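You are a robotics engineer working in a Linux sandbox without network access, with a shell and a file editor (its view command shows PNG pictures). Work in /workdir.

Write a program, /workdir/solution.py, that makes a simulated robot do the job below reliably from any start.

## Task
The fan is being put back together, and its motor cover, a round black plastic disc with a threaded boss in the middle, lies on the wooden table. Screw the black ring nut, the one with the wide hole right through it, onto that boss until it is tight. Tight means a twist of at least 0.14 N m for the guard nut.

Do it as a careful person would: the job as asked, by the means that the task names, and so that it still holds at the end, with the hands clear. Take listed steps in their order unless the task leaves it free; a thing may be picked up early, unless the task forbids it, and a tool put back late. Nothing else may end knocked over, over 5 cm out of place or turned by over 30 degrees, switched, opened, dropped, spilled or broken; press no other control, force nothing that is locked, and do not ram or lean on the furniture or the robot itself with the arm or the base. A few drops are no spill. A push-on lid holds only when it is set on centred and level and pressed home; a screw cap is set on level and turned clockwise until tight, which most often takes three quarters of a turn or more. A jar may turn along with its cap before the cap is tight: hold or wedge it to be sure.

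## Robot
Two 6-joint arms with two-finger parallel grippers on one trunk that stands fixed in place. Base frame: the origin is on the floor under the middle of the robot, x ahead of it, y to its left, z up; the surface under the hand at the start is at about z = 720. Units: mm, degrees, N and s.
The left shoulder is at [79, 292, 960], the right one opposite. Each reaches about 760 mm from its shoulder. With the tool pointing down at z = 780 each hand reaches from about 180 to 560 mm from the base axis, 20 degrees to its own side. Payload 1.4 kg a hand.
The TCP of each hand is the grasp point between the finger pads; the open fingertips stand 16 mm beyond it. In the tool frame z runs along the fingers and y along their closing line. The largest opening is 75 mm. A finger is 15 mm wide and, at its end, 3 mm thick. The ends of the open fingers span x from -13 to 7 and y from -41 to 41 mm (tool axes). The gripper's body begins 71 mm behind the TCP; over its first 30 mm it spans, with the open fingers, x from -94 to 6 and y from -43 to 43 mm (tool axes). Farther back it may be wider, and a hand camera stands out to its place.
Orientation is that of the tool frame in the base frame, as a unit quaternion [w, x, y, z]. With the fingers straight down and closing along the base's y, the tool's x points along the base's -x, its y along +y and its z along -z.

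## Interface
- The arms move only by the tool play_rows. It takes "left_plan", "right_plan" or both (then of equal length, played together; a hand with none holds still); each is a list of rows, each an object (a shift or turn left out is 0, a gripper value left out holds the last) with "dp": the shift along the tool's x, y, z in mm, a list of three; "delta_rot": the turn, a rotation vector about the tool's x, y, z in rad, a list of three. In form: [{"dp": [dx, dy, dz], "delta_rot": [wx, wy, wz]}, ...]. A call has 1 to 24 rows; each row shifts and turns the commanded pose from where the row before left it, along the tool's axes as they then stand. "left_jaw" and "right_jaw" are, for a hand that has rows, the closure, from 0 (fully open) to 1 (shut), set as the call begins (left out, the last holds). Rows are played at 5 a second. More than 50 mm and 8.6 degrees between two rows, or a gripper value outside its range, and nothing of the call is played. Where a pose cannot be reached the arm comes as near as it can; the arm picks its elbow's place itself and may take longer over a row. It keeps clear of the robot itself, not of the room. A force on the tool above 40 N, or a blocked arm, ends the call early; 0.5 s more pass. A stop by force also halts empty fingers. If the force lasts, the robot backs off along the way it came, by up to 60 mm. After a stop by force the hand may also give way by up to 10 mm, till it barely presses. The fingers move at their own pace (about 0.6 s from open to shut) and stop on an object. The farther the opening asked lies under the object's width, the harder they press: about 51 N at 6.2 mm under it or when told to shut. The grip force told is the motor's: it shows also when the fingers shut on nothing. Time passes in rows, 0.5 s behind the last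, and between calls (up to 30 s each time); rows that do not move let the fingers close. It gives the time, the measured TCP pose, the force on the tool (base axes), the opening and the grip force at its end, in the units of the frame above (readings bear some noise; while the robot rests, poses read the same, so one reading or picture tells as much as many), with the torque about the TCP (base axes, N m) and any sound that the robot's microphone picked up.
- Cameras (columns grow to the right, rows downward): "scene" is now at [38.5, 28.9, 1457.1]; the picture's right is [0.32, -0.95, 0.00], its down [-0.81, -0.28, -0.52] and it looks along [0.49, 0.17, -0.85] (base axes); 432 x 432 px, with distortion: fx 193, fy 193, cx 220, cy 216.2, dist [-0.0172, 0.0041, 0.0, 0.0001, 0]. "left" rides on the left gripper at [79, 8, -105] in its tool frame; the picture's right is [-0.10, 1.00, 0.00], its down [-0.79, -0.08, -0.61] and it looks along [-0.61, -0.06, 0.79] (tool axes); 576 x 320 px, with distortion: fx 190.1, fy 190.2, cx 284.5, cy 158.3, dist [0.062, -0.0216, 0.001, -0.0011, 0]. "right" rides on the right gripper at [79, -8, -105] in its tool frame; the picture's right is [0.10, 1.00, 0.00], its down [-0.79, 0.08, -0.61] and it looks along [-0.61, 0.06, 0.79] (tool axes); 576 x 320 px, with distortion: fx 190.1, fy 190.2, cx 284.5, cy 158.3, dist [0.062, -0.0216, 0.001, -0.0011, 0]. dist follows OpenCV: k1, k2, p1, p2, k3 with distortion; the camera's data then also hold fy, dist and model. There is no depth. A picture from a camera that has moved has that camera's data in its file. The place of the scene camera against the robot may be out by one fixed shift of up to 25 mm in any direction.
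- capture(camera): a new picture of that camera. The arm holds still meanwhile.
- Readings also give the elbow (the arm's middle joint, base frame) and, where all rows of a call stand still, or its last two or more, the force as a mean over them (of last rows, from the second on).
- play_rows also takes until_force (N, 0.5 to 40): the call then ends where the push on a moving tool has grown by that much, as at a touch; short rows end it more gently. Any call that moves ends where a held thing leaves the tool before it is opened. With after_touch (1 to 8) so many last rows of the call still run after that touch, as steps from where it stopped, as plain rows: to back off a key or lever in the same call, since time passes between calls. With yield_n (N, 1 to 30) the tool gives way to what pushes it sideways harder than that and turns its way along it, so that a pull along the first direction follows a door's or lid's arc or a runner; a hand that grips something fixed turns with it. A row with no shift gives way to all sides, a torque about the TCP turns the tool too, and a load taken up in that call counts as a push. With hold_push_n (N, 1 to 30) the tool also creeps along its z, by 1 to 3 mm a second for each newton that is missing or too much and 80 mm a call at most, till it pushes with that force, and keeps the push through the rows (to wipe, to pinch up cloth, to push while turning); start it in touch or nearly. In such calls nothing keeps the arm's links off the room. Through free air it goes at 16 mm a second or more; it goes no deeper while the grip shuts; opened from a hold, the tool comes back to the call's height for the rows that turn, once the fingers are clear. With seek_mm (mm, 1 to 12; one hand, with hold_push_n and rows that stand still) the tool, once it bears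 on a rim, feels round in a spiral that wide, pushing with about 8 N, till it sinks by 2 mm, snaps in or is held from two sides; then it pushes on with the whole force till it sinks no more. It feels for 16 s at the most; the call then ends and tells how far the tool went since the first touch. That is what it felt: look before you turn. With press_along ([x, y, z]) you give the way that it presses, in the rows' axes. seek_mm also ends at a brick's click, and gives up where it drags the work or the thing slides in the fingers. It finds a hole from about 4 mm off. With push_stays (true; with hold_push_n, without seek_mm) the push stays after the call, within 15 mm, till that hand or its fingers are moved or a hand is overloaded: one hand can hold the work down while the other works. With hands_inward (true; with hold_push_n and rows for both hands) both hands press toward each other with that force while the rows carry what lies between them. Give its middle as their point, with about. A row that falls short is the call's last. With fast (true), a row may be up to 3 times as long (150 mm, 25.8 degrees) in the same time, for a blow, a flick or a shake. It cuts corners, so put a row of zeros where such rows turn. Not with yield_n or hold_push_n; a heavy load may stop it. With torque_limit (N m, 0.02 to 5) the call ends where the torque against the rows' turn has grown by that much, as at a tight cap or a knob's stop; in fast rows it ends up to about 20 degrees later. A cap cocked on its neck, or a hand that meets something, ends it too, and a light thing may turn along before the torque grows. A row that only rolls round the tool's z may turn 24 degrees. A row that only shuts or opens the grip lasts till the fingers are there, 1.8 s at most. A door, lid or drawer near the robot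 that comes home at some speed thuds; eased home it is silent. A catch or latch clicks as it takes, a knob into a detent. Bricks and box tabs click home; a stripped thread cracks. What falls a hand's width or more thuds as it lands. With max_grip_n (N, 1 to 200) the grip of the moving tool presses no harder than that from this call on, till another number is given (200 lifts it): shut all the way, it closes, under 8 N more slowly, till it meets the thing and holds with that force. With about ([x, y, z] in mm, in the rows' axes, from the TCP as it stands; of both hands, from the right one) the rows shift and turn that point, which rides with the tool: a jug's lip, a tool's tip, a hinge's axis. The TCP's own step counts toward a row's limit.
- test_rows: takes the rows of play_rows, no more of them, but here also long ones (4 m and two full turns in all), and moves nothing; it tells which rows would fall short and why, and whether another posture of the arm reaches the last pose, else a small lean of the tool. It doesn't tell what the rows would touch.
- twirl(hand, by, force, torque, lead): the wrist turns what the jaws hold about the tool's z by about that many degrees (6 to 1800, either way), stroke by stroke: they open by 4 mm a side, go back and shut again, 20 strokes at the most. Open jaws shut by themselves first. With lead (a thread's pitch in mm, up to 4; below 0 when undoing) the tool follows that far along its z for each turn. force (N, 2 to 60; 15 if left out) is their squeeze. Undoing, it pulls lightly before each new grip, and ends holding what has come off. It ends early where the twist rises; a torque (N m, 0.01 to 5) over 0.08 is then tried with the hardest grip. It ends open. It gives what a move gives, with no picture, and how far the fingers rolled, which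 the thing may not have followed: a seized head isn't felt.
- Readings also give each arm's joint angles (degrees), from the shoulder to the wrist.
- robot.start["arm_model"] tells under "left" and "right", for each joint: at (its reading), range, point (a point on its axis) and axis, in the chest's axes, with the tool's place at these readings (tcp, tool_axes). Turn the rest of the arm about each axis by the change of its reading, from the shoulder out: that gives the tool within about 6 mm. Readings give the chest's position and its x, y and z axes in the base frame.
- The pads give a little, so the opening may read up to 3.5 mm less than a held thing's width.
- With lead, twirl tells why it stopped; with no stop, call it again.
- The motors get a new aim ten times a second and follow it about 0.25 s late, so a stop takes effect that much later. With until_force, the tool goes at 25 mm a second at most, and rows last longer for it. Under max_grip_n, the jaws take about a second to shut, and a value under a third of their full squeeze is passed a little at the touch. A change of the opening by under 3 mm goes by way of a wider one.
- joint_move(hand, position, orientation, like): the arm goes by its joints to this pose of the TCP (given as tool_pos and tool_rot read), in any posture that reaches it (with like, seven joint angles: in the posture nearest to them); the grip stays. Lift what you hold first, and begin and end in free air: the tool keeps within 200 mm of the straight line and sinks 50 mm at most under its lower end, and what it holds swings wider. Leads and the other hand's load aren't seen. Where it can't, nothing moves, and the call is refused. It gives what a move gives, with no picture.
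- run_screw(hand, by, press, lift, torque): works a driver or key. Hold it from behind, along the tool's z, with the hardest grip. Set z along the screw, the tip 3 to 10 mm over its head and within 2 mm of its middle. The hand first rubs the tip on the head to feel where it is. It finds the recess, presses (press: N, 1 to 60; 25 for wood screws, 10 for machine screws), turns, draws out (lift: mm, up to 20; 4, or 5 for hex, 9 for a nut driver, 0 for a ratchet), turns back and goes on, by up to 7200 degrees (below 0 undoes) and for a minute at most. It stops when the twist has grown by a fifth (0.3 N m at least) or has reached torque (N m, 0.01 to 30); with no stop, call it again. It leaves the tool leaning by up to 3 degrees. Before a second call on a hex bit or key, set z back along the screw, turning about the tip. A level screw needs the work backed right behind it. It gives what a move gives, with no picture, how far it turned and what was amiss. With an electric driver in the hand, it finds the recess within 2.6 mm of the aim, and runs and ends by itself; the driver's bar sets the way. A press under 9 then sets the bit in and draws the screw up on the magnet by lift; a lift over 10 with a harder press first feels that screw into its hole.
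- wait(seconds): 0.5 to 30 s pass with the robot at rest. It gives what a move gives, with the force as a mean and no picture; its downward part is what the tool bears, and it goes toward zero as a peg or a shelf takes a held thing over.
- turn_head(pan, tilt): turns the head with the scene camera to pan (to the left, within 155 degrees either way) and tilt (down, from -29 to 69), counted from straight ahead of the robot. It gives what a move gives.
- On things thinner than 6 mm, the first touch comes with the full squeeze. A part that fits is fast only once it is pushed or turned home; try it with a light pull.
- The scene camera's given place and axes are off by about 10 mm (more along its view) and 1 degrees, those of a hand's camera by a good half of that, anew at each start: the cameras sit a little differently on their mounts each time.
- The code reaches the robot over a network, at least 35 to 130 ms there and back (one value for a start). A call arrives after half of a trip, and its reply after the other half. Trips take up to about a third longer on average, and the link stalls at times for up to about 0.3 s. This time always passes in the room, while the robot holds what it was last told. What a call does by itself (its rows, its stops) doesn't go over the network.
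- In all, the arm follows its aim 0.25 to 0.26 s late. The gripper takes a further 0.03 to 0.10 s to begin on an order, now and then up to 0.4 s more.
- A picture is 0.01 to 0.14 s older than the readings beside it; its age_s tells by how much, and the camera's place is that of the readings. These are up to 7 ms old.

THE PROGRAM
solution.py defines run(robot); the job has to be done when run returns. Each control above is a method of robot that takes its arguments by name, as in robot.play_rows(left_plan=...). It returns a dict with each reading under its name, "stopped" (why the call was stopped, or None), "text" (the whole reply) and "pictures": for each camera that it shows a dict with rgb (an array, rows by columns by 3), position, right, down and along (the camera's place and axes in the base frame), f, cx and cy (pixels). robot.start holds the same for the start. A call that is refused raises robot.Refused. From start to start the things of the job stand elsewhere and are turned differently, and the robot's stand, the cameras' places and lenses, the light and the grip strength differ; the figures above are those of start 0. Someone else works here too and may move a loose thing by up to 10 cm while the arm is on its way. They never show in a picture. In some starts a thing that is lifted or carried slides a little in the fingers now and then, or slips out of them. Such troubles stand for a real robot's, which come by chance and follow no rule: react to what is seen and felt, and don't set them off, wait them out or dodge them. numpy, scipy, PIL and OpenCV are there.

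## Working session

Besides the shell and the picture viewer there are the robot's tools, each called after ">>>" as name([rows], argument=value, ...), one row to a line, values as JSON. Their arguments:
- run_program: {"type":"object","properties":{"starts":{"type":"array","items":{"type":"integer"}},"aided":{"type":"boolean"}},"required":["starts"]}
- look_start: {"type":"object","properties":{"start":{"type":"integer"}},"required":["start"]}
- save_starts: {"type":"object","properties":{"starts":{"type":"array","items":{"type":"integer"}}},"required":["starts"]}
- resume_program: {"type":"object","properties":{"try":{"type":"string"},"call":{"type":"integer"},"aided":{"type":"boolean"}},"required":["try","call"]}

Start 0 reads:
time_s: 0.0
left_tool_pos: [361.8, 160.5, 944.0]
left_tool_rot: [0.003, 0.001, 1.0, 0.003]
left_force: [-0.9, 1.3, -1.1]
left_torque: [0.01, -0.03, 0.01]
left_width: 74.9
left_grip_force: 0.0
left_joint angles: [22.2, 22.3, 0.0, 86.0, 71.5, 90.4, 22.1]
left_elbow: [170.4, 251.7, 1205.5]
right_tool_pos: [382.7, -169.0, 942.2]
right_tool_rot: [0.001, 0.0, 1.0, 0.004]
right_force: [0.1, -0.8, 0.2]
right_torque: [-0.01, -0.02, -0.01]
right_width: 74.9
right_grip_force: 0.1
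right_joint angles: [19.5, 26.2, 0.0, 80.8, 72.7, 89.6, 19.5]
right_elbow: [187.9, -258.1, 1196.0]
chest position: [0.1, -0.1, 960.0]
chest axes: [[1.0, 0.0, 0.0], [0.0, 1.0, 0.0], [0.0, 0.0, 1.0]]
head pan, tilt: [18.9, 58.5]
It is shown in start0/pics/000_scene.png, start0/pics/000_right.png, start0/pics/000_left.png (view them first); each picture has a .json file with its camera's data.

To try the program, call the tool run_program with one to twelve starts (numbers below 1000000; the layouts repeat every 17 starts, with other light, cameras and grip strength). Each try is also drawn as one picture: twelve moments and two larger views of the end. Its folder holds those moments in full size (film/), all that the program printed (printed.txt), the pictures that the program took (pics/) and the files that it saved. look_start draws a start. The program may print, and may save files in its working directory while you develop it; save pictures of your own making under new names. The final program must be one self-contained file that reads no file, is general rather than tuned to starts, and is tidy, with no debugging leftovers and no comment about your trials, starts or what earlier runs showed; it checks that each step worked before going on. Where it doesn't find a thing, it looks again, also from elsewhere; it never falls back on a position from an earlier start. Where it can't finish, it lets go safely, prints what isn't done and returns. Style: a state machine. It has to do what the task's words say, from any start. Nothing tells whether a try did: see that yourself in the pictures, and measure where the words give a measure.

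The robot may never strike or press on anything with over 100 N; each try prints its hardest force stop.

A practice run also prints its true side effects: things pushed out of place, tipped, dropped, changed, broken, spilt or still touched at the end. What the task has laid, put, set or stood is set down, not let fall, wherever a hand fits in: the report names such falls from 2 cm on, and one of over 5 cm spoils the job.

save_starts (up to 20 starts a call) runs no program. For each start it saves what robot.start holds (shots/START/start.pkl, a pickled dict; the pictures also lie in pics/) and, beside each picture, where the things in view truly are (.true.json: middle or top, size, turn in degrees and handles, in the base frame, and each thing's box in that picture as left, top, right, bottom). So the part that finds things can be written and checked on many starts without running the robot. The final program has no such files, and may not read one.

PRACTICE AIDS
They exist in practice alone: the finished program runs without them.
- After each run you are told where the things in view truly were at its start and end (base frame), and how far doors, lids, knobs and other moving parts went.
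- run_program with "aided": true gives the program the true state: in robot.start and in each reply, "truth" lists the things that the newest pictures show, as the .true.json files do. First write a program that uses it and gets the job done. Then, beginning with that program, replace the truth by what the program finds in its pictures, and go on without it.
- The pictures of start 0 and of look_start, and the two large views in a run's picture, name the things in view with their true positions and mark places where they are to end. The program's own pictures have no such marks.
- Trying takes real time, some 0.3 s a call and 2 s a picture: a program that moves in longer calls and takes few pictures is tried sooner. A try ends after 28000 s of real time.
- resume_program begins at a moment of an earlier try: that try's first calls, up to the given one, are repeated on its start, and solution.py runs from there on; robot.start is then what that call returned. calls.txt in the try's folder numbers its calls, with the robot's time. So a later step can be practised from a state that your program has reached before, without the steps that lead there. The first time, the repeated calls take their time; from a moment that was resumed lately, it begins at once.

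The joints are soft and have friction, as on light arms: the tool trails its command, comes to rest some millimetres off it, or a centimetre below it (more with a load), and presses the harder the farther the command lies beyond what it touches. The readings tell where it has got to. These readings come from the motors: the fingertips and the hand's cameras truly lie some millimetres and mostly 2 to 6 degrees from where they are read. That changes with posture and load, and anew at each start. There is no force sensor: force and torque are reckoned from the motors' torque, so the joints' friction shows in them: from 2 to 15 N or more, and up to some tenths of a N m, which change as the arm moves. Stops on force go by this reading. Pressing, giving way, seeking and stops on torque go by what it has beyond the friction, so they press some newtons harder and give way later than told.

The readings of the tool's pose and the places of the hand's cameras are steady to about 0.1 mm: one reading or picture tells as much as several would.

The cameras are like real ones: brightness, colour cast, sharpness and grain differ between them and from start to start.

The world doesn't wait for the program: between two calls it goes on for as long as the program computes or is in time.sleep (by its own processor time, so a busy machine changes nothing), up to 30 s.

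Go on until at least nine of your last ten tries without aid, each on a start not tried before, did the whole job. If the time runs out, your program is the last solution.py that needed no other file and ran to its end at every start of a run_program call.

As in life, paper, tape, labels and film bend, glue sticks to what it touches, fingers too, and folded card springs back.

```bash
cd /workdir; ls -laR . | head -60; cat start0/pics/*.json; nproc; free -g; python3 -V; pip list 2>/dev/null
```

```text
.:
total 16
drwxr-xr-x  4 agent agent 4096 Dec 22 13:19 .
drwxr-xr-x 22 root  root  4096 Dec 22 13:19 ..
drwxr-xr-x  2 agent agent 4096 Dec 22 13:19 pics
drwxr-xr-x  3 agent agent 4096 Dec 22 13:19 start0

./pics:
total 8
drwxr-xr-x 2 agent agent 4096 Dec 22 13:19 .
drwxr-xr-x 4 agent agent 4096 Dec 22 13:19 ..

./start0:
total 12
drwxr-xr-x 3 agent agent 4096 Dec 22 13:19 .
drwxr-xr-x 4 agent agent 4096 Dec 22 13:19 ..
drwxr-xr-x 2 agent agent 4096 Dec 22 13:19 pics

./start0/pics:
total 748
drwxr-xr-x 2 agent agent   4096 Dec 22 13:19 .
drwxr-xr-x 3 agent agent   4096 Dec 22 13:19 ..
-rw-r--r-- 1 agent agent    273 Jan  1  1970 000_left.json
-rw-r--r-- 1 agent agent 247458 Jan  1  1970 000_left.png
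-rw-r--r-- 1 agent agent    270 Jan  1  1970 000_right.json
-rw-r--r-- 1 agent agent 235460 Jan  1  1970 000_right.png
-rw-r--r-- 1 agent agent    269 Jan  1  1970 000_scene.json
-rw-r--r-- 1 agent agent 255105 Jan  1  1970 000_scene.png
{"position": [281.8, 168.3, 1048.9], "right": [0.0976, 0.9952, 0.0059], "down": [0.7823, -0.0805, 0.6178], "along": [0.6153, -0.0558, -0.7863], "f": 190.1, "cx": 284.5, "cy": 158.3, "fy": 190.2, "dist": [0.062, -0.0216, 0.001, -0.0011, 0], "model": "radial", "age_s": 0.05}{"position": [303.5, -177.4, 1046.5], "right": [-0.0997, 0.995, 0.008], "down": [0.785, 0.0738, 0.615], "along": [0.6113, 0.0675, -0.7885], "f": 190.1, "cx": 284.5, "cy": 158.3, "fy": 190.2, "dist": [0.062, -0.0216, 0.001, -0.0011, 0], "model": "radial", "age_s": 0.037}{"position": [38.5, 28.9, 1457.1], "right": [0.3239, -0.9461, 0.0], "down": [-0.8067, -0.2762, -0.5225], "along": [0.4943, 0.1692, -0.8527], "f": 193.0, "cx": 220.0, "cy": 216.2, "fy": 193.0, "dist": [-0.0172, 0.0041, 0.0, 0.0001, 0], "model": "radial", "age_s": 0.052}2
               total        used        free      shared  buff/cache   available
Mem:               3           0           3           0           0           3
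Swap:              0           0           0
Python 3.13.15
```

View /workdir/start0/pics/000_scene.png

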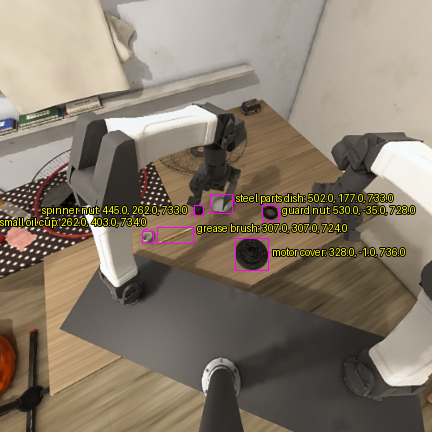

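View /workdir/start0/pics/000_right.png

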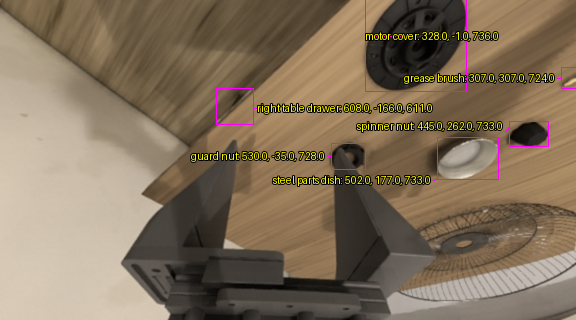

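View /workdir/start0/pics/000_left.png

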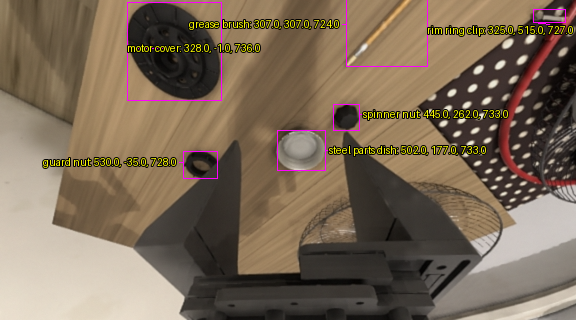

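>>> save_starts(starts=[0,1,2,3,4,5,6,7,8,9,10,11,12,13,14,15,16,17,18,19])

```text
shots/0: start.pkl, pics/000_scene.true.json, pics/000_right.true.json, pics/000_left.true.json
shots/1: start.pkl, pics/000_scene.true.json, pics/000_right.true.json, pics/000_left.true.json
shots/2: start.pkl, pics/000_scene.true.json, pics/000_right.true.json, pics/000_left.true.json
shots/3: start.pkl, pics/000_scene.true.json, pics/000_right.true.json, pics/000_left.true.json
shots/4: start.pkl, pics/000_scene.true.json, pics/000_right.true.json, pics/000_left.true.json
shots/5: start.pkl, pics/000_scene.true.json, pics/000_right.true.json, pics/000_left.true.json
shots/6: start.pkl, pics/000_scene.true.json, pics/000_right.true.json, pics/000_left.true.json
shots/7: start.pkl, pics/000_scene.true.json, pics/000_right.true.json, pics/000_left.true.json
shots/8: start.pkl, pics/000_scene.true.json, pics/000_right.true.json, pics/000_left.true.json
shots/9: start.pkl, pics/000_scene.true.json, pics/000_right.true.json, pics/000_left.true.json
shots/10: start.pkl, pics/000_scene.true.json, pics/000_right.true.json, pics/000_left.true.json
shots/11: start.pkl, pics/000_scene.true.json, pics/000_right.true.json, pics/000_left.true.json
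shots/12: start.pkl, pics/000_scene.true.json, pics/000_right.true.json, pics/000_left.true.json
shots/13: start.pkl, pics/000_scene.true.json, pics/000_right.true.json, pics/000_left.true.json
shots/14: start.pkl, pics/000_scene.true.json, pics/000_right.true.json, pics/000_left.true.json
shots/15: start.pkl, pics/000_scene.true.json, pics/000_right.true.json, pics/000_left.true.json
shots/16: start.pkl, pics/000_scene.true.json, pics/000_right.true.json, pics/000_left.true.json
shots/17: start.pkl, pics/000_scene.true.json, pics/000_right.true.json, pics/000_left.true.json
shots/18: start.pkl, pics/000_scene.true.json, pics/000_right.true.json, pics/000_left.true.json
shots/19: start.pkl, pics/000_scene.true.json, pics/000_right.true.json, pics/000_left.true.json
```

```bash
cd /workdir; ls shots/0 shots/0/pics; cat shots/0/pics/000_scene.true.json; echo; cat shots/0/pics/000_left.true.json; echo; python3 -c "
import pickle
d=pickle.load(open('shots/0/start.pkl','rb'))
for k,v in d.items():
    if k=='pictures':
        for c,p in v.items():
            print(c,{a:(b if a!='rgb' else b.shape) for a,b in p.items()})
    else: print(k,repr(v))
import cv2,scipy,numpy;print(cv2.__version__,scipy.__version__,numpy.__version__)
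"; python3 -c "import matplotlib"; python3 -c "import torch"; which gcc
```

```text
shots/0:
pics
start.pkl

shots/0/pics:
000_left.json
000_left.png
000_left.true.json
000_right.json
000_right.png
000_right.true.json
000_scene.json
000_scene.png
000_scene.true.json
{"time_s": 0.0, "things": [{"name": "motor cover", "centre": [328.0, -1.0, 736.0], "size": [126.0, 126.0, 32.0], "yaw": -25.0, "tilt": 0, "foot_top_z": [720.0, 752.0], "box": [235, 238, 268, 270]}, {"name": "spinner nut", "centre": [445.0, 262.0, 733.0], "size": [41.0, 41.0, 27.0], "yaw": -45.0, "tilt": 0, "foot_top_z": [720.0, 747.0], "box": [194, 205, 203, 215]}, {"name": "steel parts dish", "centre": [502.0, 177.0, 733.0], "size": [94.0, 92.0, 25.0], "yaw": -45.0, "tilt": 0, "foot_top_z": [720.0, 745.0], "box": [210, 194, 232, 213]}, {"name": "grease brush", "centre": [307.0, 307.0, 724.0], "size": [150.0, 8.0, 8.0], "yaw": -45.0, "tilt": 9, "foot_top_z": [719.0, 728.0], "box": [157, 227, 193, 243]}, {"name": "guard nut", "centre": [530.0, -35.0, 728.0], "size": [69.0, 61.0, 16.0], "yaw": -45.0, "tilt": 0, "foot_top_z": [720.0, 736.0], "box": [262, 205, 278, 220]}, {"name": "small oil cup", "centre": [262.0, 403.0, 734.0], "size": [40.0, 39.0, 28.0], "yaw": -45.0, "tilt": 0, "foot_top_z": [720.0, 748.0], "box": [142, 231, 153, 243]}, {"name": "right table drawer", "centre": [608.0, -166.0, 611.0], "handles": [[486.0, -288.0, 629.0]], "moves": "slides", "axis": [-0.71, -0.71, 0.0], "now": 0.0, "shut_open": [0.0, 300.0]}, {"name": "rim ring clip", "centre": [325.0, 515.0, 727.0], "handles": [[321.0, 498.0, 727.0]], "moves": "turns", "axis": [0.0, 0.0, -1.0], "pivot": [327.0, 531.0, 727.0], "now": 80.0, "shut_open": [0.0, 80.0]}]}
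{"time_s": 0.0, "things": [{"name": "motor cover", "centre": [328.0, -1.0, 736.0], "size": [126.0, 126.0, 32.0], "yaw": -25.0, "tilt": 0, "foot_top_z": [720.0, 752.0], "box": [127, 2, 221, 100]}, {"name": "spinner nut", "centre": [445.0, 262.0, 733.0], "size": [41.0, 41.0, 27.0], "yaw": -45.0, "tilt": 0, "foot_top_z": [720.0, 747.0], "box": [333, 104, 359, 130]}, {"name": "steel parts dish", "centre": [502.0, 177.0, 733.0], "size": [94.0, 92.0, 25.0], "yaw": -45.0, "tilt": 0, "foot_top_z": [720.0, 745.0], "box": [277, 130, 325, 170]}, {"name": "grease brush", "centre": [307.0, 307.0, 724.0], "size": [150.0, 8.0, 8.0], "yaw": -45.0, "tilt": 9, "foot_top_z": [719.0, 728.0], "box": [346, -17, 427, 66]}, {"name": "guard nut", "centre": [530.0, -35.0, 728.0], "size": [69.0, 61.0, 16.0], "yaw": -45.0, "tilt": 0, "foot_top_z": [720.0, 736.0], "box": [183, 151, 217, 178]}, {"name": "small oil cup", "centre": [262.0, 403.0, 734.0], "size": [40.0, 39.0, 28.0], "yaw": -45.0, "tilt": 0, "foot_top_z": [720.0, 748.0]}, {"name": "right table drawer", "centre": [608.0, -166.0, 611.0], "handles": [[486.0, -288.0, 629.0]], "moves": "slides", "axis": [-0.71, -0.71, 0.0], "now": 0.0, "shut_open": [0.0, 300.0]}, {"name": "rim ring clip", "centre": [325.0, 515.0, 727.0], "handles": [[321.0, 498.0, 727.0]], "moves": "turns", "axis": [0.0, 0.0, -1.0], "pivot": [327.0, 531.0, 727.0], "now": 80.0, "shut_open": [0.0, 80.0], "box": [533, 9, 565, 22]}]}
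stopped None
text 'time_s: 0.0\nleft_tool_pos: [361.8, 160.5, 944.0]\nleft_tool_rot: [0.003, 0.001, 1.0, 0.003]\nleft_force: [-0.9, 1.3, -1.1]\nleft_torque: [0.01, -0.03, 0.01]\nleft_width: 74.9\nleft_grip_force: 0.0\nleft_joint angles: [22.2, 22.3, 0.0, 86.0, 71.5, 90.4, 22.1]\nleft_elbow: [170.4, 251.7, 1205.5]\nright_tool_pos: [382.7, -169.0, 942.2]\nright_tool_rot: [0.001, 0.0, 1.0, 0.004]\nright_force: [0.1, -0.8, 0.2]\nright_torque: [-0.01, -0.02, -0.01]\nright_width: 74.9\nright_grip_force: 0.1\nright_joint angles: [19.5, 26.2, 0.0, 80.8, 72.7, 89.6, 19.5]\nright_elbow: [187.9, -258.1, 1196.0]\nchest position: [0.1, -0.1, 960.0]\nchest axes: [[1.0, 0.0, 0.0], [0.0, 1.0, 0.0], [0.0, 0.0, 1.0]]\nhead pan, tilt: [18.9, 58.5]'
time_s 0.0
left_tool_pos [361.8, 160.5, 944.0]
left_tool_rot [0.003, 0.001, 1.0, 0.003]
left_force [-0.9, 1.3, -1.1]
left_torque [0.01, -0.03, 0.01]
left_width 74.9
left_grip_force 0.0
left_joint angles [22.2, 22.3, 0.0, 86.0, 71.5, 90.4, 22.1]
left_elbow [170.4, 251.7, 1205.5]
right_tool_pos [382.7, -169.0, 942.2]
right_tool_rot [0.001, 0.0, 1.0, 0.004]
right_force [0.1, -0.8, 0.2]
right_torque [-0.01, -0.02, -0.01]
right_width 74.9
right_grip_force 0.1
right_joint angles [19.5, 26.2, 0.0, 80.8, 72.7, 89.6, 19.5]
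right_elbow [187.9, -258.1, 1196.0]
chest position [0.1, -0.1, 960.0]
chest axes [[1.0, 0.0, 0.0], [0.0, 1.0, 0.0], [0.0, 0.0, 1.0]]
head pan, tilt [18.9, 58.5]
scene {'position': array([  38.5,   28.9, 1457.1]), 'right': array([ 0.3239, -0.9461,  0.    ]), 'down': array([-0.8067, -0.2762, -0.5225]), 'along': array([ 0.4943,  0.1692, -0.8527]), 'f': 193.0, 'cx': 220.0, 'cy': 216.2, 'fy': 193.0, 'dist': array([-0.0172,  0.0041,  0.    ,  0.0001,  0.    ]), 'model': 'radial', 'age_s': 0.052, 'rgb': (432, 432, 3)}
right {'position': array([ 303.5, -177.4, 1046.5]), 'right': array([-0.0997,  0.995 ,  0.008 ]), 'down': array([0.785 , 0.0738, 0.615 ]), 'along': array([ 0.6113,  0.0675, -0.7885]), 'f': 190.1, 'cx': 284.5, 'cy': 158.3, 'fy': 190.2, 'dist': array([ 0.062 , -0.0216,  0.001 , -0.0011,  0.    ]), 'model': 'radial', 'age_s': 0.037, 'rgb': (320, 576, 3)}
left {'position': array([ 281.8,  168.3, 1048.9]), 'right': array([0.0976, 0.9952, 0.0059]), 'down': array([ 0.7823, -0.0805,  0.6178]), 'along': array([ 0.6153, -0.0558, -0.7863]), 'f': 190.1, 'cx': 284.5, 'cy': 158.3, 'fy': 190.2, 'dist': array([ 0.062 , -0.0216,  0.001 , -0.0011,  0.    ]), 'model': 'radial', 'age_s': 0.05, 'rgb': (320, 576, 3)}
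arm_model {'left': {'at': [22.16, 22.3, 0.0, 85.96, 71.47, 90.42, 22.08], 'range': [[-148.0, 173.0], [-88.0, 118.0], [0.0, 0.0], [2.0, 175.0], [-88.0, 88.0], [2.0, 178.0], [-118.0, 118.0]], 'point': [[60.0, 300.0, -40.9], [78.5, 292.4, 0.0], [78.5, 292.4, 0.0], [171.3, 254.7, 244.3], [404.2, 159.8, 224.5], [441.1, 144.8, 150.7], [404.8, 159.9, 115.2]], 'axis': [[0.0, 0.0, -1.0], [0.3771, 0.9262, 0.0], [0.0, 0.0, 0.0], [0.3771, 0.9262, 0.0], [0.3771, 0.9262, 0.0], [0.9262, -0.3771, 0.0047], [-0.0071, -0.005, 1.0]], 'slides': [False, False, False, False, False, False, False], 'tcp': [361.7, 160.6, -16.1], 'tool_axes': [[-1.0, 0.0014, -0.0071], [0.0014, 1.0, 0.005], [0.0071, 0.005, -1.0]]}, 'right': {'at': [19.5, 26.22, 0.0, 80.77, 72.73, 89.6, 19.45], 'range': [[-148.0, 173.0], [-88.0, 118.0], [0.0, 0.0], [2.0, 175.0], [-88.0, 88.0], [2.0, 178.0], [-118.0, 118.0]], 'point': [[60.0, -300.0, -40.9], [78.8, -293.3, 0.0], [78.8, -293.3, 0.0], [188.8, -254.4, 236.8], [426.2, -170.3, 222.6], [463.8, -157.0, 148.8], [426.6, -169.9, 113.3]], 'axis': [[0.0, 0.0, 1.0], [-0.3338, 0.9426, 0.0], [0.0, 0.0, 0.0], [-0.3338, 0.9426, 0.0], [-0.3338, 0.9426, 0.0], [-0.9426, -0.3338, -0.0049], [0.0023, 0.0081, -1.0]], 'slides': [False, False, False, False, False, False, False], 'tcp': [382.9, -168.9, -17.8], 'tool_axes': [[-1.0, -0.0009, -0.0023], [-0.0009, 1.0, 0.0081], [0.0023, 0.0081, -1.0]]}}
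4.12.0 1.16.1 2.3.5Traceback (most recent call last):
  File "<string>", line 1, in <module>
    import matplotlib
ModuleNotFoundError: No module named 'matplotlib'
Traceback (most recent call last):
  File "<string>", line 1, in <module>
    import torch
ModuleNotFoundError: No module named 'torch'
which: no gcc in (/usr/local/sbin:/usr/local/bin:/usr/sbin:/usr/bin:/sbin:/bin)
```

```bash
cd /workdir; python3 -c "
import pickle,json,numpy as np,cv2
ims=[]
for s in range(20):
    d=pickle.load(open(f'shots/{s}/start.pkl','rb'))
    T={}
    for c in ['scene','left','right']:
        for t in json.load(open(f'shots/{s}/pics/000_{c}.true.json'))['things']: T[t['name']]=t
    print(s,d['left_tool_pos'],d['right_tool_pos'],d['head pan, tilt'],d['chest position'])
    for n in ['motor cover','guard nut','spinner nut','steel parts dish']:
        t=T.get(n)
        if t: print('    ',n,t['centre'],t['size'],t['yaw'],t['tilt'],t['foot_top_z'])
    print('     ',[(n,t['centre'][:2]) for n,t in T.items() if n not in ['motor cover','guard nut','spinner nut','steel parts dish']])
    ims.append(d['pictures']['scene']['rgb'])
m=np.vstack([np.hstack(ims[i*4:i*4+4]) for i in range(3)])
cv2.imwrite('/tmp/m.png',m[...,::-1])
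m=np.vstack([np.hstack(ims[i*4:i*4+4]) for i in range(3,5)])
cv2.imwrite('/tmp/m2.png',m[...,::-1])
"
```

```text
0 [361.8, 160.5, 944.0] [382.7, -169.0, 942.2] [18.9, 58.5] [0.1, -0.1, 960.0]
     motor cover [328.0, -1.0, 736.0] [126.0, 126.0, 32.0] -25.0 0 [720.0, 752.0]
     guard nut [530.0, -35.0, 728.0] [69.0, 61.0, 16.0] -45.0 0 [720.0, 736.0]
     spinner nut [445.0, 262.0, 733.0] [41.0, 41.0, 27.0] -45.0 0 [720.0, 747.0]
     steel parts dish [502.0, 177.0, 733.0] [94.0, 92.0, 25.0] -45.0 0 [720.0, 745.0]
      [('grease brush', [307.0, 307.0]), ('small oil cup', [262.0, 403.0]), ('right table drawer', [608.0, -166.0]), ('rim ring clip', [325.0, 515.0])]
1 [310.6, 126.1, 952.2] [370.9, -131.9, 909.1] [21.4, 65.5] [-0.1, -0.2, 960.0]
     motor cover [267.0, 42.0, 736.0] [126.0, 126.0, 32.0] 91.0 0 [720.0, 752.0]
     guard nut [566.0, -71.0, 728.0] [69.0, 61.0, 16.0] -45.0 0 [720.0, 736.0]
     spinner nut [481.0, 226.0, 733.0] [41.0, 41.0, 27.0] -45.0 0 [720.0, 747.0]
     steel parts dish [537.0, 141.0, 733.0] [94.0, 92.0, 25.0] -45.0 0 [720.0, 745.0]
      [('grease brush', [343.0, 272.0]), ('small oil cup', [297.0, 368.0]), ('rim ring clip', [360.0, 479.0])]
2 [329.7, 525.9, 906.0] [358.0, -163.5, 909.1] [-6.4, 49.2] [-0.1, 0.1, 960.0]
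     motor cover [547.0, 146.0, 736.0] [126.0, 126.0, 32.0] -1.0 0 [720.0, 752.0]
     guard nut [550.0, -150.0, 728.0] [69.0, 61.0, 16.0] -90.0 0 [720.0, 736.0]
     steel parts dish [680.0, 20.0, 733.0] [94.0, 92.0, 25.0] -90.0 0 [720.0, 745.0]
      [('right table drawer', [512.0, -298.0]), ('small oil cup', [670.0, 350.0]), ('grease brush', [634.0, 250.0])]
3 [305.6, 135.1, 975.4] [370.0, -129.7, 909.1] [-7.5, 65.2] [-0.2, 0.0, 959.9]
     motor cover [339.0, 87.0, 736.0] [126.0, 126.0, 32.0] 156.0 0 [720.0, 752.0]
     guard nut [566.0, -71.0, 728.0] [69.0, 61.0, 16.0] -45.0 0 [720.0, 736.0]
     spinner nut [481.0, 226.0, 733.0] [41.0, 41.0, 27.0] -45.0 0 [720.0, 747.0]
     steel parts dish [537.0, 141.0, 733.0] [94.0, 92.0, 25.0] -45.0 0 [720.0, 745.0]
      [('grease brush', [343.0, 272.0]), ('small oil cup', [297.0, 368.0]), ('right table drawer', [643.0, -202.0]), ('rim ring clip', [360.0, 479.0])]
4 [255.4, 98.7, 1009.6] [300.8, -144.6, 997.5] [-7.0, 68.8] [-0.2, 0.0, 960.1]
     motor cover [305.0, -11.0, 736.0] [126.0, 126.0, 32.0] 63.0 0 [720.0, 752.0]
     guard nut [566.0, -71.0, 728.0] [69.0, 61.0, 16.0] -45.0 0 [720.0, 736.0]
     spinner nut [481.0, 226.0, 733.0] [41.0, 41.0, 27.0] -45.0 0 [720.0, 747.0]
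     steel parts dish [537.0, 141.0, 733.0] [94.0, 92.0, 25.0] -45.0 0 [720.0, 745.0]
      [('grease brush', [343.0, 272.0]), ('small oil cup', [297.0, 368.0]), ('left table drawer', [322.0, 120.0])]
5 [258.8, 83.2, 1003.0] [400.6, -229.1, 908.6] [-4.6, 58.2] [-0.0, 0.0, 960.0]
     motor cover [383.0, -40.0, 736.0] [126.0, 126.0, 32.0] -73.0 0 [720.0, 752.0]
     guard nut [566.0, -71.0, 728.0] [69.0, 61.0, 16.0] -45.0 0 [720.0, 736.0]
     spinner nut [481.0, 226.0, 733.0] [41.0, 41.0, 27.0] -45.0 0 [720.0, 747.0]
     steel parts dish [537.0, 141.0, 733.0] [94.0, 92.0, 25.0] -45.0 0 [720.0, 745.0]
      [('grease brush', [343.0, 272.0]), ('right table drawer', [643.0, -202.0]), ('small oil cup', [297.0, 368.0])]
6 [353.5, 178.6, 930.1] [314.9, -107.9, 992.5] [26.6, 68.8] [0.0, 0.0, 959.9]
     motor cover [469.0, 85.0, 736.0] [126.0, 126.0, 32.0] 132.0 0 [720.0, 752.0]
     guard nut [566.0, 0.0, 728.0] [69.0, 61.0, 16.0] -45.0 0 [720.0, 736.0]
     spinner nut [481.0, 297.0, 733.0] [41.0, 41.0, 27.0] -45.0 0 [720.0, 747.0]
     steel parts dish [537.0, 212.0, 733.0] [94.0, 92.0, 25.0] -45.0 0 [720.0, 745.0]
      [('grease brush', [342.0, 343.0]), ('left table drawer', [322.0, 191.0]), ('small oil cup', [297.0, 439.0]), ('rim ring clip', [360.0, 550.0])]
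7 [356.4, 171.5, 908.9] [337.4, -205.0, 939.1] [-0.5, 60.8] [-0.1, 0.1, 959.8]
     motor cover [320.0, 26.0, 736.0] [126.0, 126.0, 32.0] 132.0 0 [720.0, 752.0]
     guard nut [566.0, -71.0, 728.0] [69.0, 61.0, 16.0] -45.0 0 [720.0, 736.0]
     spinner nut [481.0, 226.0, 733.0] [41.0, 41.0, 27.0] -45.0 0 [720.0, 747.0]
     steel parts dish [537.0, 141.0, 733.0] [94.0, 92.0, 25.0] -45.0 0 [720.0, 745.0]
      [('grease brush', [343.0, 272.0]), ('small oil cup', [297.0, 368.0]), ('left table drawer', [322.0, 120.0]), ('rim ring clip', [360.0, 479.0]), ('right table drawer', [643.0, -202.0])]
8 [311.2, 122.8, 950.0] [372.9, -215.8, 908.8] [-10.3, 60.5] [0.0, -0.0, 960.1]
     motor cover [425.0, 30.0, 736.0] [126.0, 126.0, 32.0] 19.0 0 [720.0, 752.0]
     guard nut [566.0, -71.0, 728.0] [69.0, 61.0, 16.0] -45.0 0 [720.0, 736.0]
     spinner nut [481.0, 226.0, 733.0] [41.0, 41.0, 27.0] -45.0 0 [720.0, 747.0]
     steel parts dish [537.0, 141.0, 733.0] [94.0, 92.0, 25.0] -45.0 0 [720.0, 745.0]
      [('grease brush', [343.0, 272.0]), ('small oil cup', [297.0, 368.0]), ('left table drawer', [322.0, 120.0]), ('right table drawer', [643.0, -202.0]), ('rim ring clip', [360.0, 479.0])]
9 [266.3, 53.9, 977.7] [316.2, -235.3, 972.4] [-16.6, 68.8] [0.1, 0.1, 960.0]
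     motor cover [362.0, -61.0, 736.0] [126.0, 126.0, 32.0] 129.0 0 [720.0, 752.0]
     guard nut [566.0, -71.0, 728.0] [69.0, 61.0, 16.0] -45.0 0 [720.0, 736.0]
     spinner nut [481.0, 226.0, 733.0] [41.0, 41.0, 27.0] -45.0 0 [720.0, 747.0]
     steel parts dish [537.0, 141.0, 733.0] [94.0, 92.0, 25.0] -45.0 0 [720.0, 745.0]
      [('grease brush', [343.0, 272.0]), ('left table drawer', [322.0, 120.0]), ('small oil cup', [297.0, 368.0])]
10 [294.6, 158.1, 1004.7] [354.9, -171.0, 932.5] [1.1, 68.8] [-0.1, -0.1, 960.0]
     motor cover [298.0, 102.0, 736.0] [126.0, 126.0, 32.0] -17.0 0 [720.0, 752.0]
     guard nut [566.0, -71.0, 728.0] [69.0, 61.0, 16.0] -45.0 0 [720.0, 736.0]
     spinner nut [481.0, 226.0, 733.0] [41.0, 41.0, 27.0] -45.0 0 [720.0, 747.0]
     steel parts dish [537.0, 141.0, 733.0] [94.0, 92.0, 25.0] -45.0 0 [720.0, 745.0]
      [('grease brush', [343.0, 272.0]), ('small oil cup', [297.0, 368.0]), ('left table drawer', [322.0, 120.0]), ('rim ring clip', [360.0, 479.0]), ('right table drawer', [643.0, -202.0])]
11 [304.5, 141.5, 959.7] [336.7, -203.9, 956.3] [-15.1, 68.8] [-0.1, 0.1, 960.0]
     motor cover [395.0, 22.0, 736.0] [126.0, 126.0, 32.0] -35.0 0 [720.0, 752.0]
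     guard nut [566.0, -71.0, 728.0] [69.0, 61.0, 16.0] -45.0 0 [720.0, 736.0]
     spinner nut [481.0, 226.0, 733.0] [41.0, 41.0, 27.0] -45.0 0 [720.0, 747.0]
     steel parts dish [537.0, 141.0, 733.0] [94.0, 92.0, 25.0] -45.0 0 [720.0, 745.0]
      [('grease brush', [343.0, 272.0]), ('small oil cup', [297.0, 368.0]), ('left table drawer', [322.0, 120.0]), ('rim ring clip', [360.0, 479.0])]
12 [302.9, 143.6, 966.4] [373.3, -122.1, 908.8] [14.9, 67.5] [0.0, -0.0, 959.9]
     motor cover [301.0, 103.0, 736.0] [126.0, 126.0, 32.0] 96.0 0 [720.0, 752.0]
     guard nut [566.0, -71.0, 728.0] [69.0, 61.0, 16.0] -45.0 0 [720.0, 736.0]
     spinner nut [481.0, 226.0, 733.0] [41.0, 41.0, 27.0] -45.0 0 [720.0, 747.0]
     steel parts dish [537.0, 141.0, 733.0] [94.0, 92.0, 25.0] -45.0 0 [720.0, 745.0]
      [('grease brush', [343.0, 272.0]), ('small oil cup', [297.0, 368.0]), ('rim ring clip', [360.0, 479.0])]
13 [375.4, 124.0, 909.6] [253.6, -102.0, 1008.3] [12.5, 62.2] [0.0, -0.2, 959.9]
     motor cover [370.0, 90.0, 736.0] [126.0, 126.0, 32.0] 56.0 0 [720.0, 752.0]
     guard nut [601.0, -106.0, 728.0] [69.0, 61.0, 16.0] -45.0 0 [720.0, 736.0]
     spinner nut [516.0, 191.0, 733.0] [41.0, 41.0, 27.0] -45.0 0 [720.0, 747.0]
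     steel parts dish [573.0, 106.0, 733.0] [94.0, 92.0, 25.0] -45.0 0 [720.0, 745.0]
      [('grease brush', [378.0, 236.0]), ('small oil cup', [332.0, 332.0]), ('left table drawer', [357.0, 85.0]), ('rim ring clip', [396.0, 444.0])]
14 [372.8, 219.8, 944.1] [376.9, -116.3, 909.1] [14.3, 68.8] [0.1, 0.2, 960.0]
     motor cover [316.0, 110.0, 736.0] [126.0, 126.0, 32.0] -110.0 0 [720.0, 752.0]
     guard nut [530.0, -35.0, 728.0] [69.0, 61.0, 16.0] -45.0 0 [720.0, 736.0]
     spinner nut [445.0, 262.0, 733.0] [41.0, 41.0, 27.0] -45.0 0 [720.0, 747.0]
     steel parts dish [502.0, 177.0, 733.0] [94.0, 92.0, 25.0] -45.0 0 [720.0, 745.0]
      [('grease brush', [307.0, 307.0]), ('small oil cup', [262.0, 403.0]), ('rim ring clip', [325.0, 515.0]), ('right table drawer', [608.0, -166.0])]
15 [363.8, 153.4, 909.1] [307.5, -132.6, 978.1] [8.7, 60.7] [-0.1, -0.0, 959.8]
     motor cover [296.0, 28.0, 736.0] [126.0, 126.0, 32.0] -41.0 0 [720.0, 752.0]
     guard nut [566.0, -71.0, 728.0] [69.0, 61.0, 16.0] -45.0 0 [720.0, 736.0]
     spinner nut [481.0, 226.0, 733.0] [41.0, 41.0, 27.0] -45.0 0 [720.0, 747.0]
     steel parts dish [537.0, 141.0, 733.0] [94.0, 92.0, 25.0] -45.0 0 [720.0, 745.0]
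      [('grease brush', [343.0, 272.0]), ('small oil cup', [297.0, 368.0]), ('left table drawer', [322.0, 120.0]), ('rim ring clip', [360.0, 479.0])]
16 [319.9, 99.1, 941.5] [351.1, -178.9, 935.1] [-10.4, 56.9] [-0.1, -0.1, 960.0]
     motor cover [388.0, 18.0, 736.0] [126.0, 126.0, 32.0] -144.0 0 [720.0, 752.0]
     guard nut [530.0, -35.0, 728.0] [69.0, 61.0, 16.0] -45.0 0 [720.0, 736.0]
     spinner nut [445.0, 262.0, 733.0] [41.0, 41.0, 27.0] -45.0 0 [720.0, 747.0]
     steel parts dish [502.0, 177.0, 733.0] [94.0, 92.0, 25.0] -45.0 0 [720.0, 745.0]
      [('grease brush', [307.0, 307.0]), ('small oil cup', [262.0, 403.0]), ('right table drawer', [608.0, -166.0])]
17 [260.4, 85.4, 1003.5] [355.0, -173.0, 909.3] [-10.7, 58.2] [0.1, 0.1, 959.9]
     motor cover [328.0, -1.0, 736.0] [126.0, 126.0, 32.0] -25.0 0 [720.0, 752.0]
     guard nut [530.0, -35.0, 728.0] [69.0, 61.0, 16.0] -45.0 0 [720.0, 736.0]
     spinner nut [445.0, 262.0, 733.0] [41.0, 41.0, 27.0] -45.0 0 [720.0, 747.0]
     steel parts dish [502.0, 177.0, 733.0] [94.0, 92.0, 25.0] -45.0 0 [720.0, 745.0]
      [('grease brush', [307.0, 307.0]), ('right table drawer', [608.0, -166.0]), ('small oil cup', [262.0, 403.0])]
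18 [311.3, 124.4, 999.4] [296.6, -152.2, 986.9] [1.1, 68.8] [0.1, -0.0, 960.0]
     motor cover [267.0, 42.0, 736.0] [126.0, 126.0, 32.0] 91.0 0 [720.0, 752.0]
     guard nut [566.0, -71.0, 728.0] [69.0, 61.0, 16.0] -45.0 0 [720.0, 736.0]
     spinner nut [481.0, 226.0, 733.0] [41.0, 41.0, 27.0] -45.0 0 [720.0, 747.0]
     steel parts dish [537.0, 141.0, 733.0] [94.0, 92.0, 25.0] -45.0 0 [720.0, 745.0]
      [('grease brush', [343.0, 272.0]), ('small oil cup', [297.0, 368.0]), ('left table drawer', [322.0, 120.0]), ('rim ring clip', [360.0, 479.0])]
19 [329.8, 524.6, 906.5] [294.8, -154.5, 1001.6] [4.8, 53.5] [0.1, 0.0, 960.2]
     motor cover [547.0, 146.0, 736.0] [126.0, 126.0, 32.0] -1.0 0 [720.0, 752.0]
     guard nut [550.0, -150.0, 728.0] [69.0, 61.0, 16.0] -90.0 0 [720.0, 736.0]
      [('small oil cup', [670.0, 350.0]), ('grease brush', [634.0, 250.0])]
```

View /tmp/m.png

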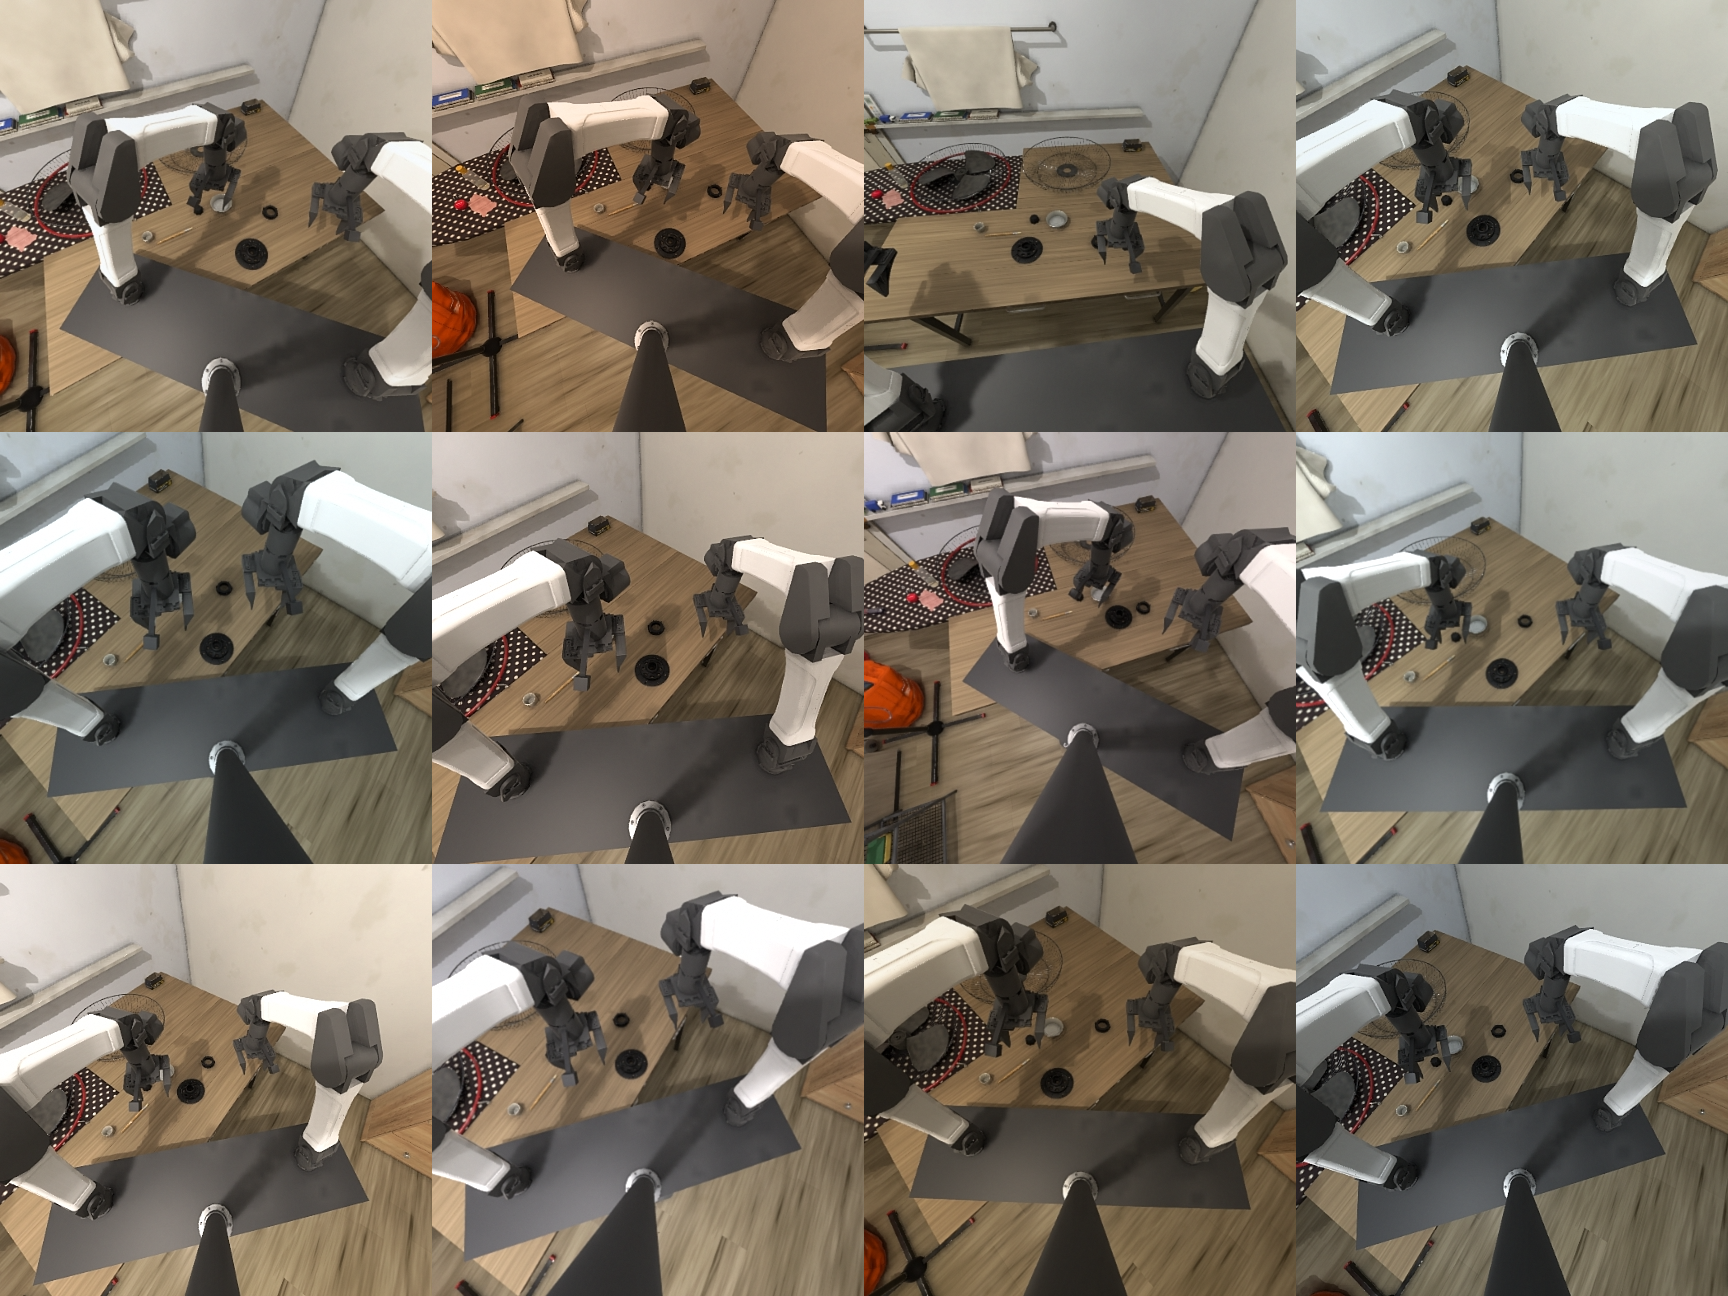

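```bash
cd /workdir; python3 -c "
import pickle,json,numpy as np,cv2
for name,fn in [('guard nut','/tmp/n.png'),('motor cover','/tmp/c.png')]:
  ims=[]
  for s in range(20):
    d=pickle.load(open(f'shots/{s}/start.pkl','rb'))
    for c in ['left','right']:
        for t in json.load(open(f'shots/{s}/pics/000_{c}.true.json'))['things']:
            if t['name']==name and 'box' in t:
                l,tp,r,b=t['box']
                if l<0 or tp<0 or r>576 or b>320: continue
                cx,cy=(l+r)/2,(tp+b)/2; h=max(r-l,b-tp)*0.65
                im=cv2.getRectSubPix(d['pictures'][c]['rgb'],(int(2*h),int(2*h)),(cx,cy))
                im=cv2.resize(im,(300,300),interpolation=cv2.INTER_CUBIC)
                im=(255*(im/255.)**0.55).astype(np.uint8)
                ims.append(im)
  ims=ims[:15]
  while len(ims)%5: ims.append(ims[0]*0)
  m=np.vstack([np.hstack(ims[i*5:i*5+5]) for i in range(len(ims)//5)])
  cv2.imwrite(fn,m[...,::-1])
"
```

```text
(no output)
```

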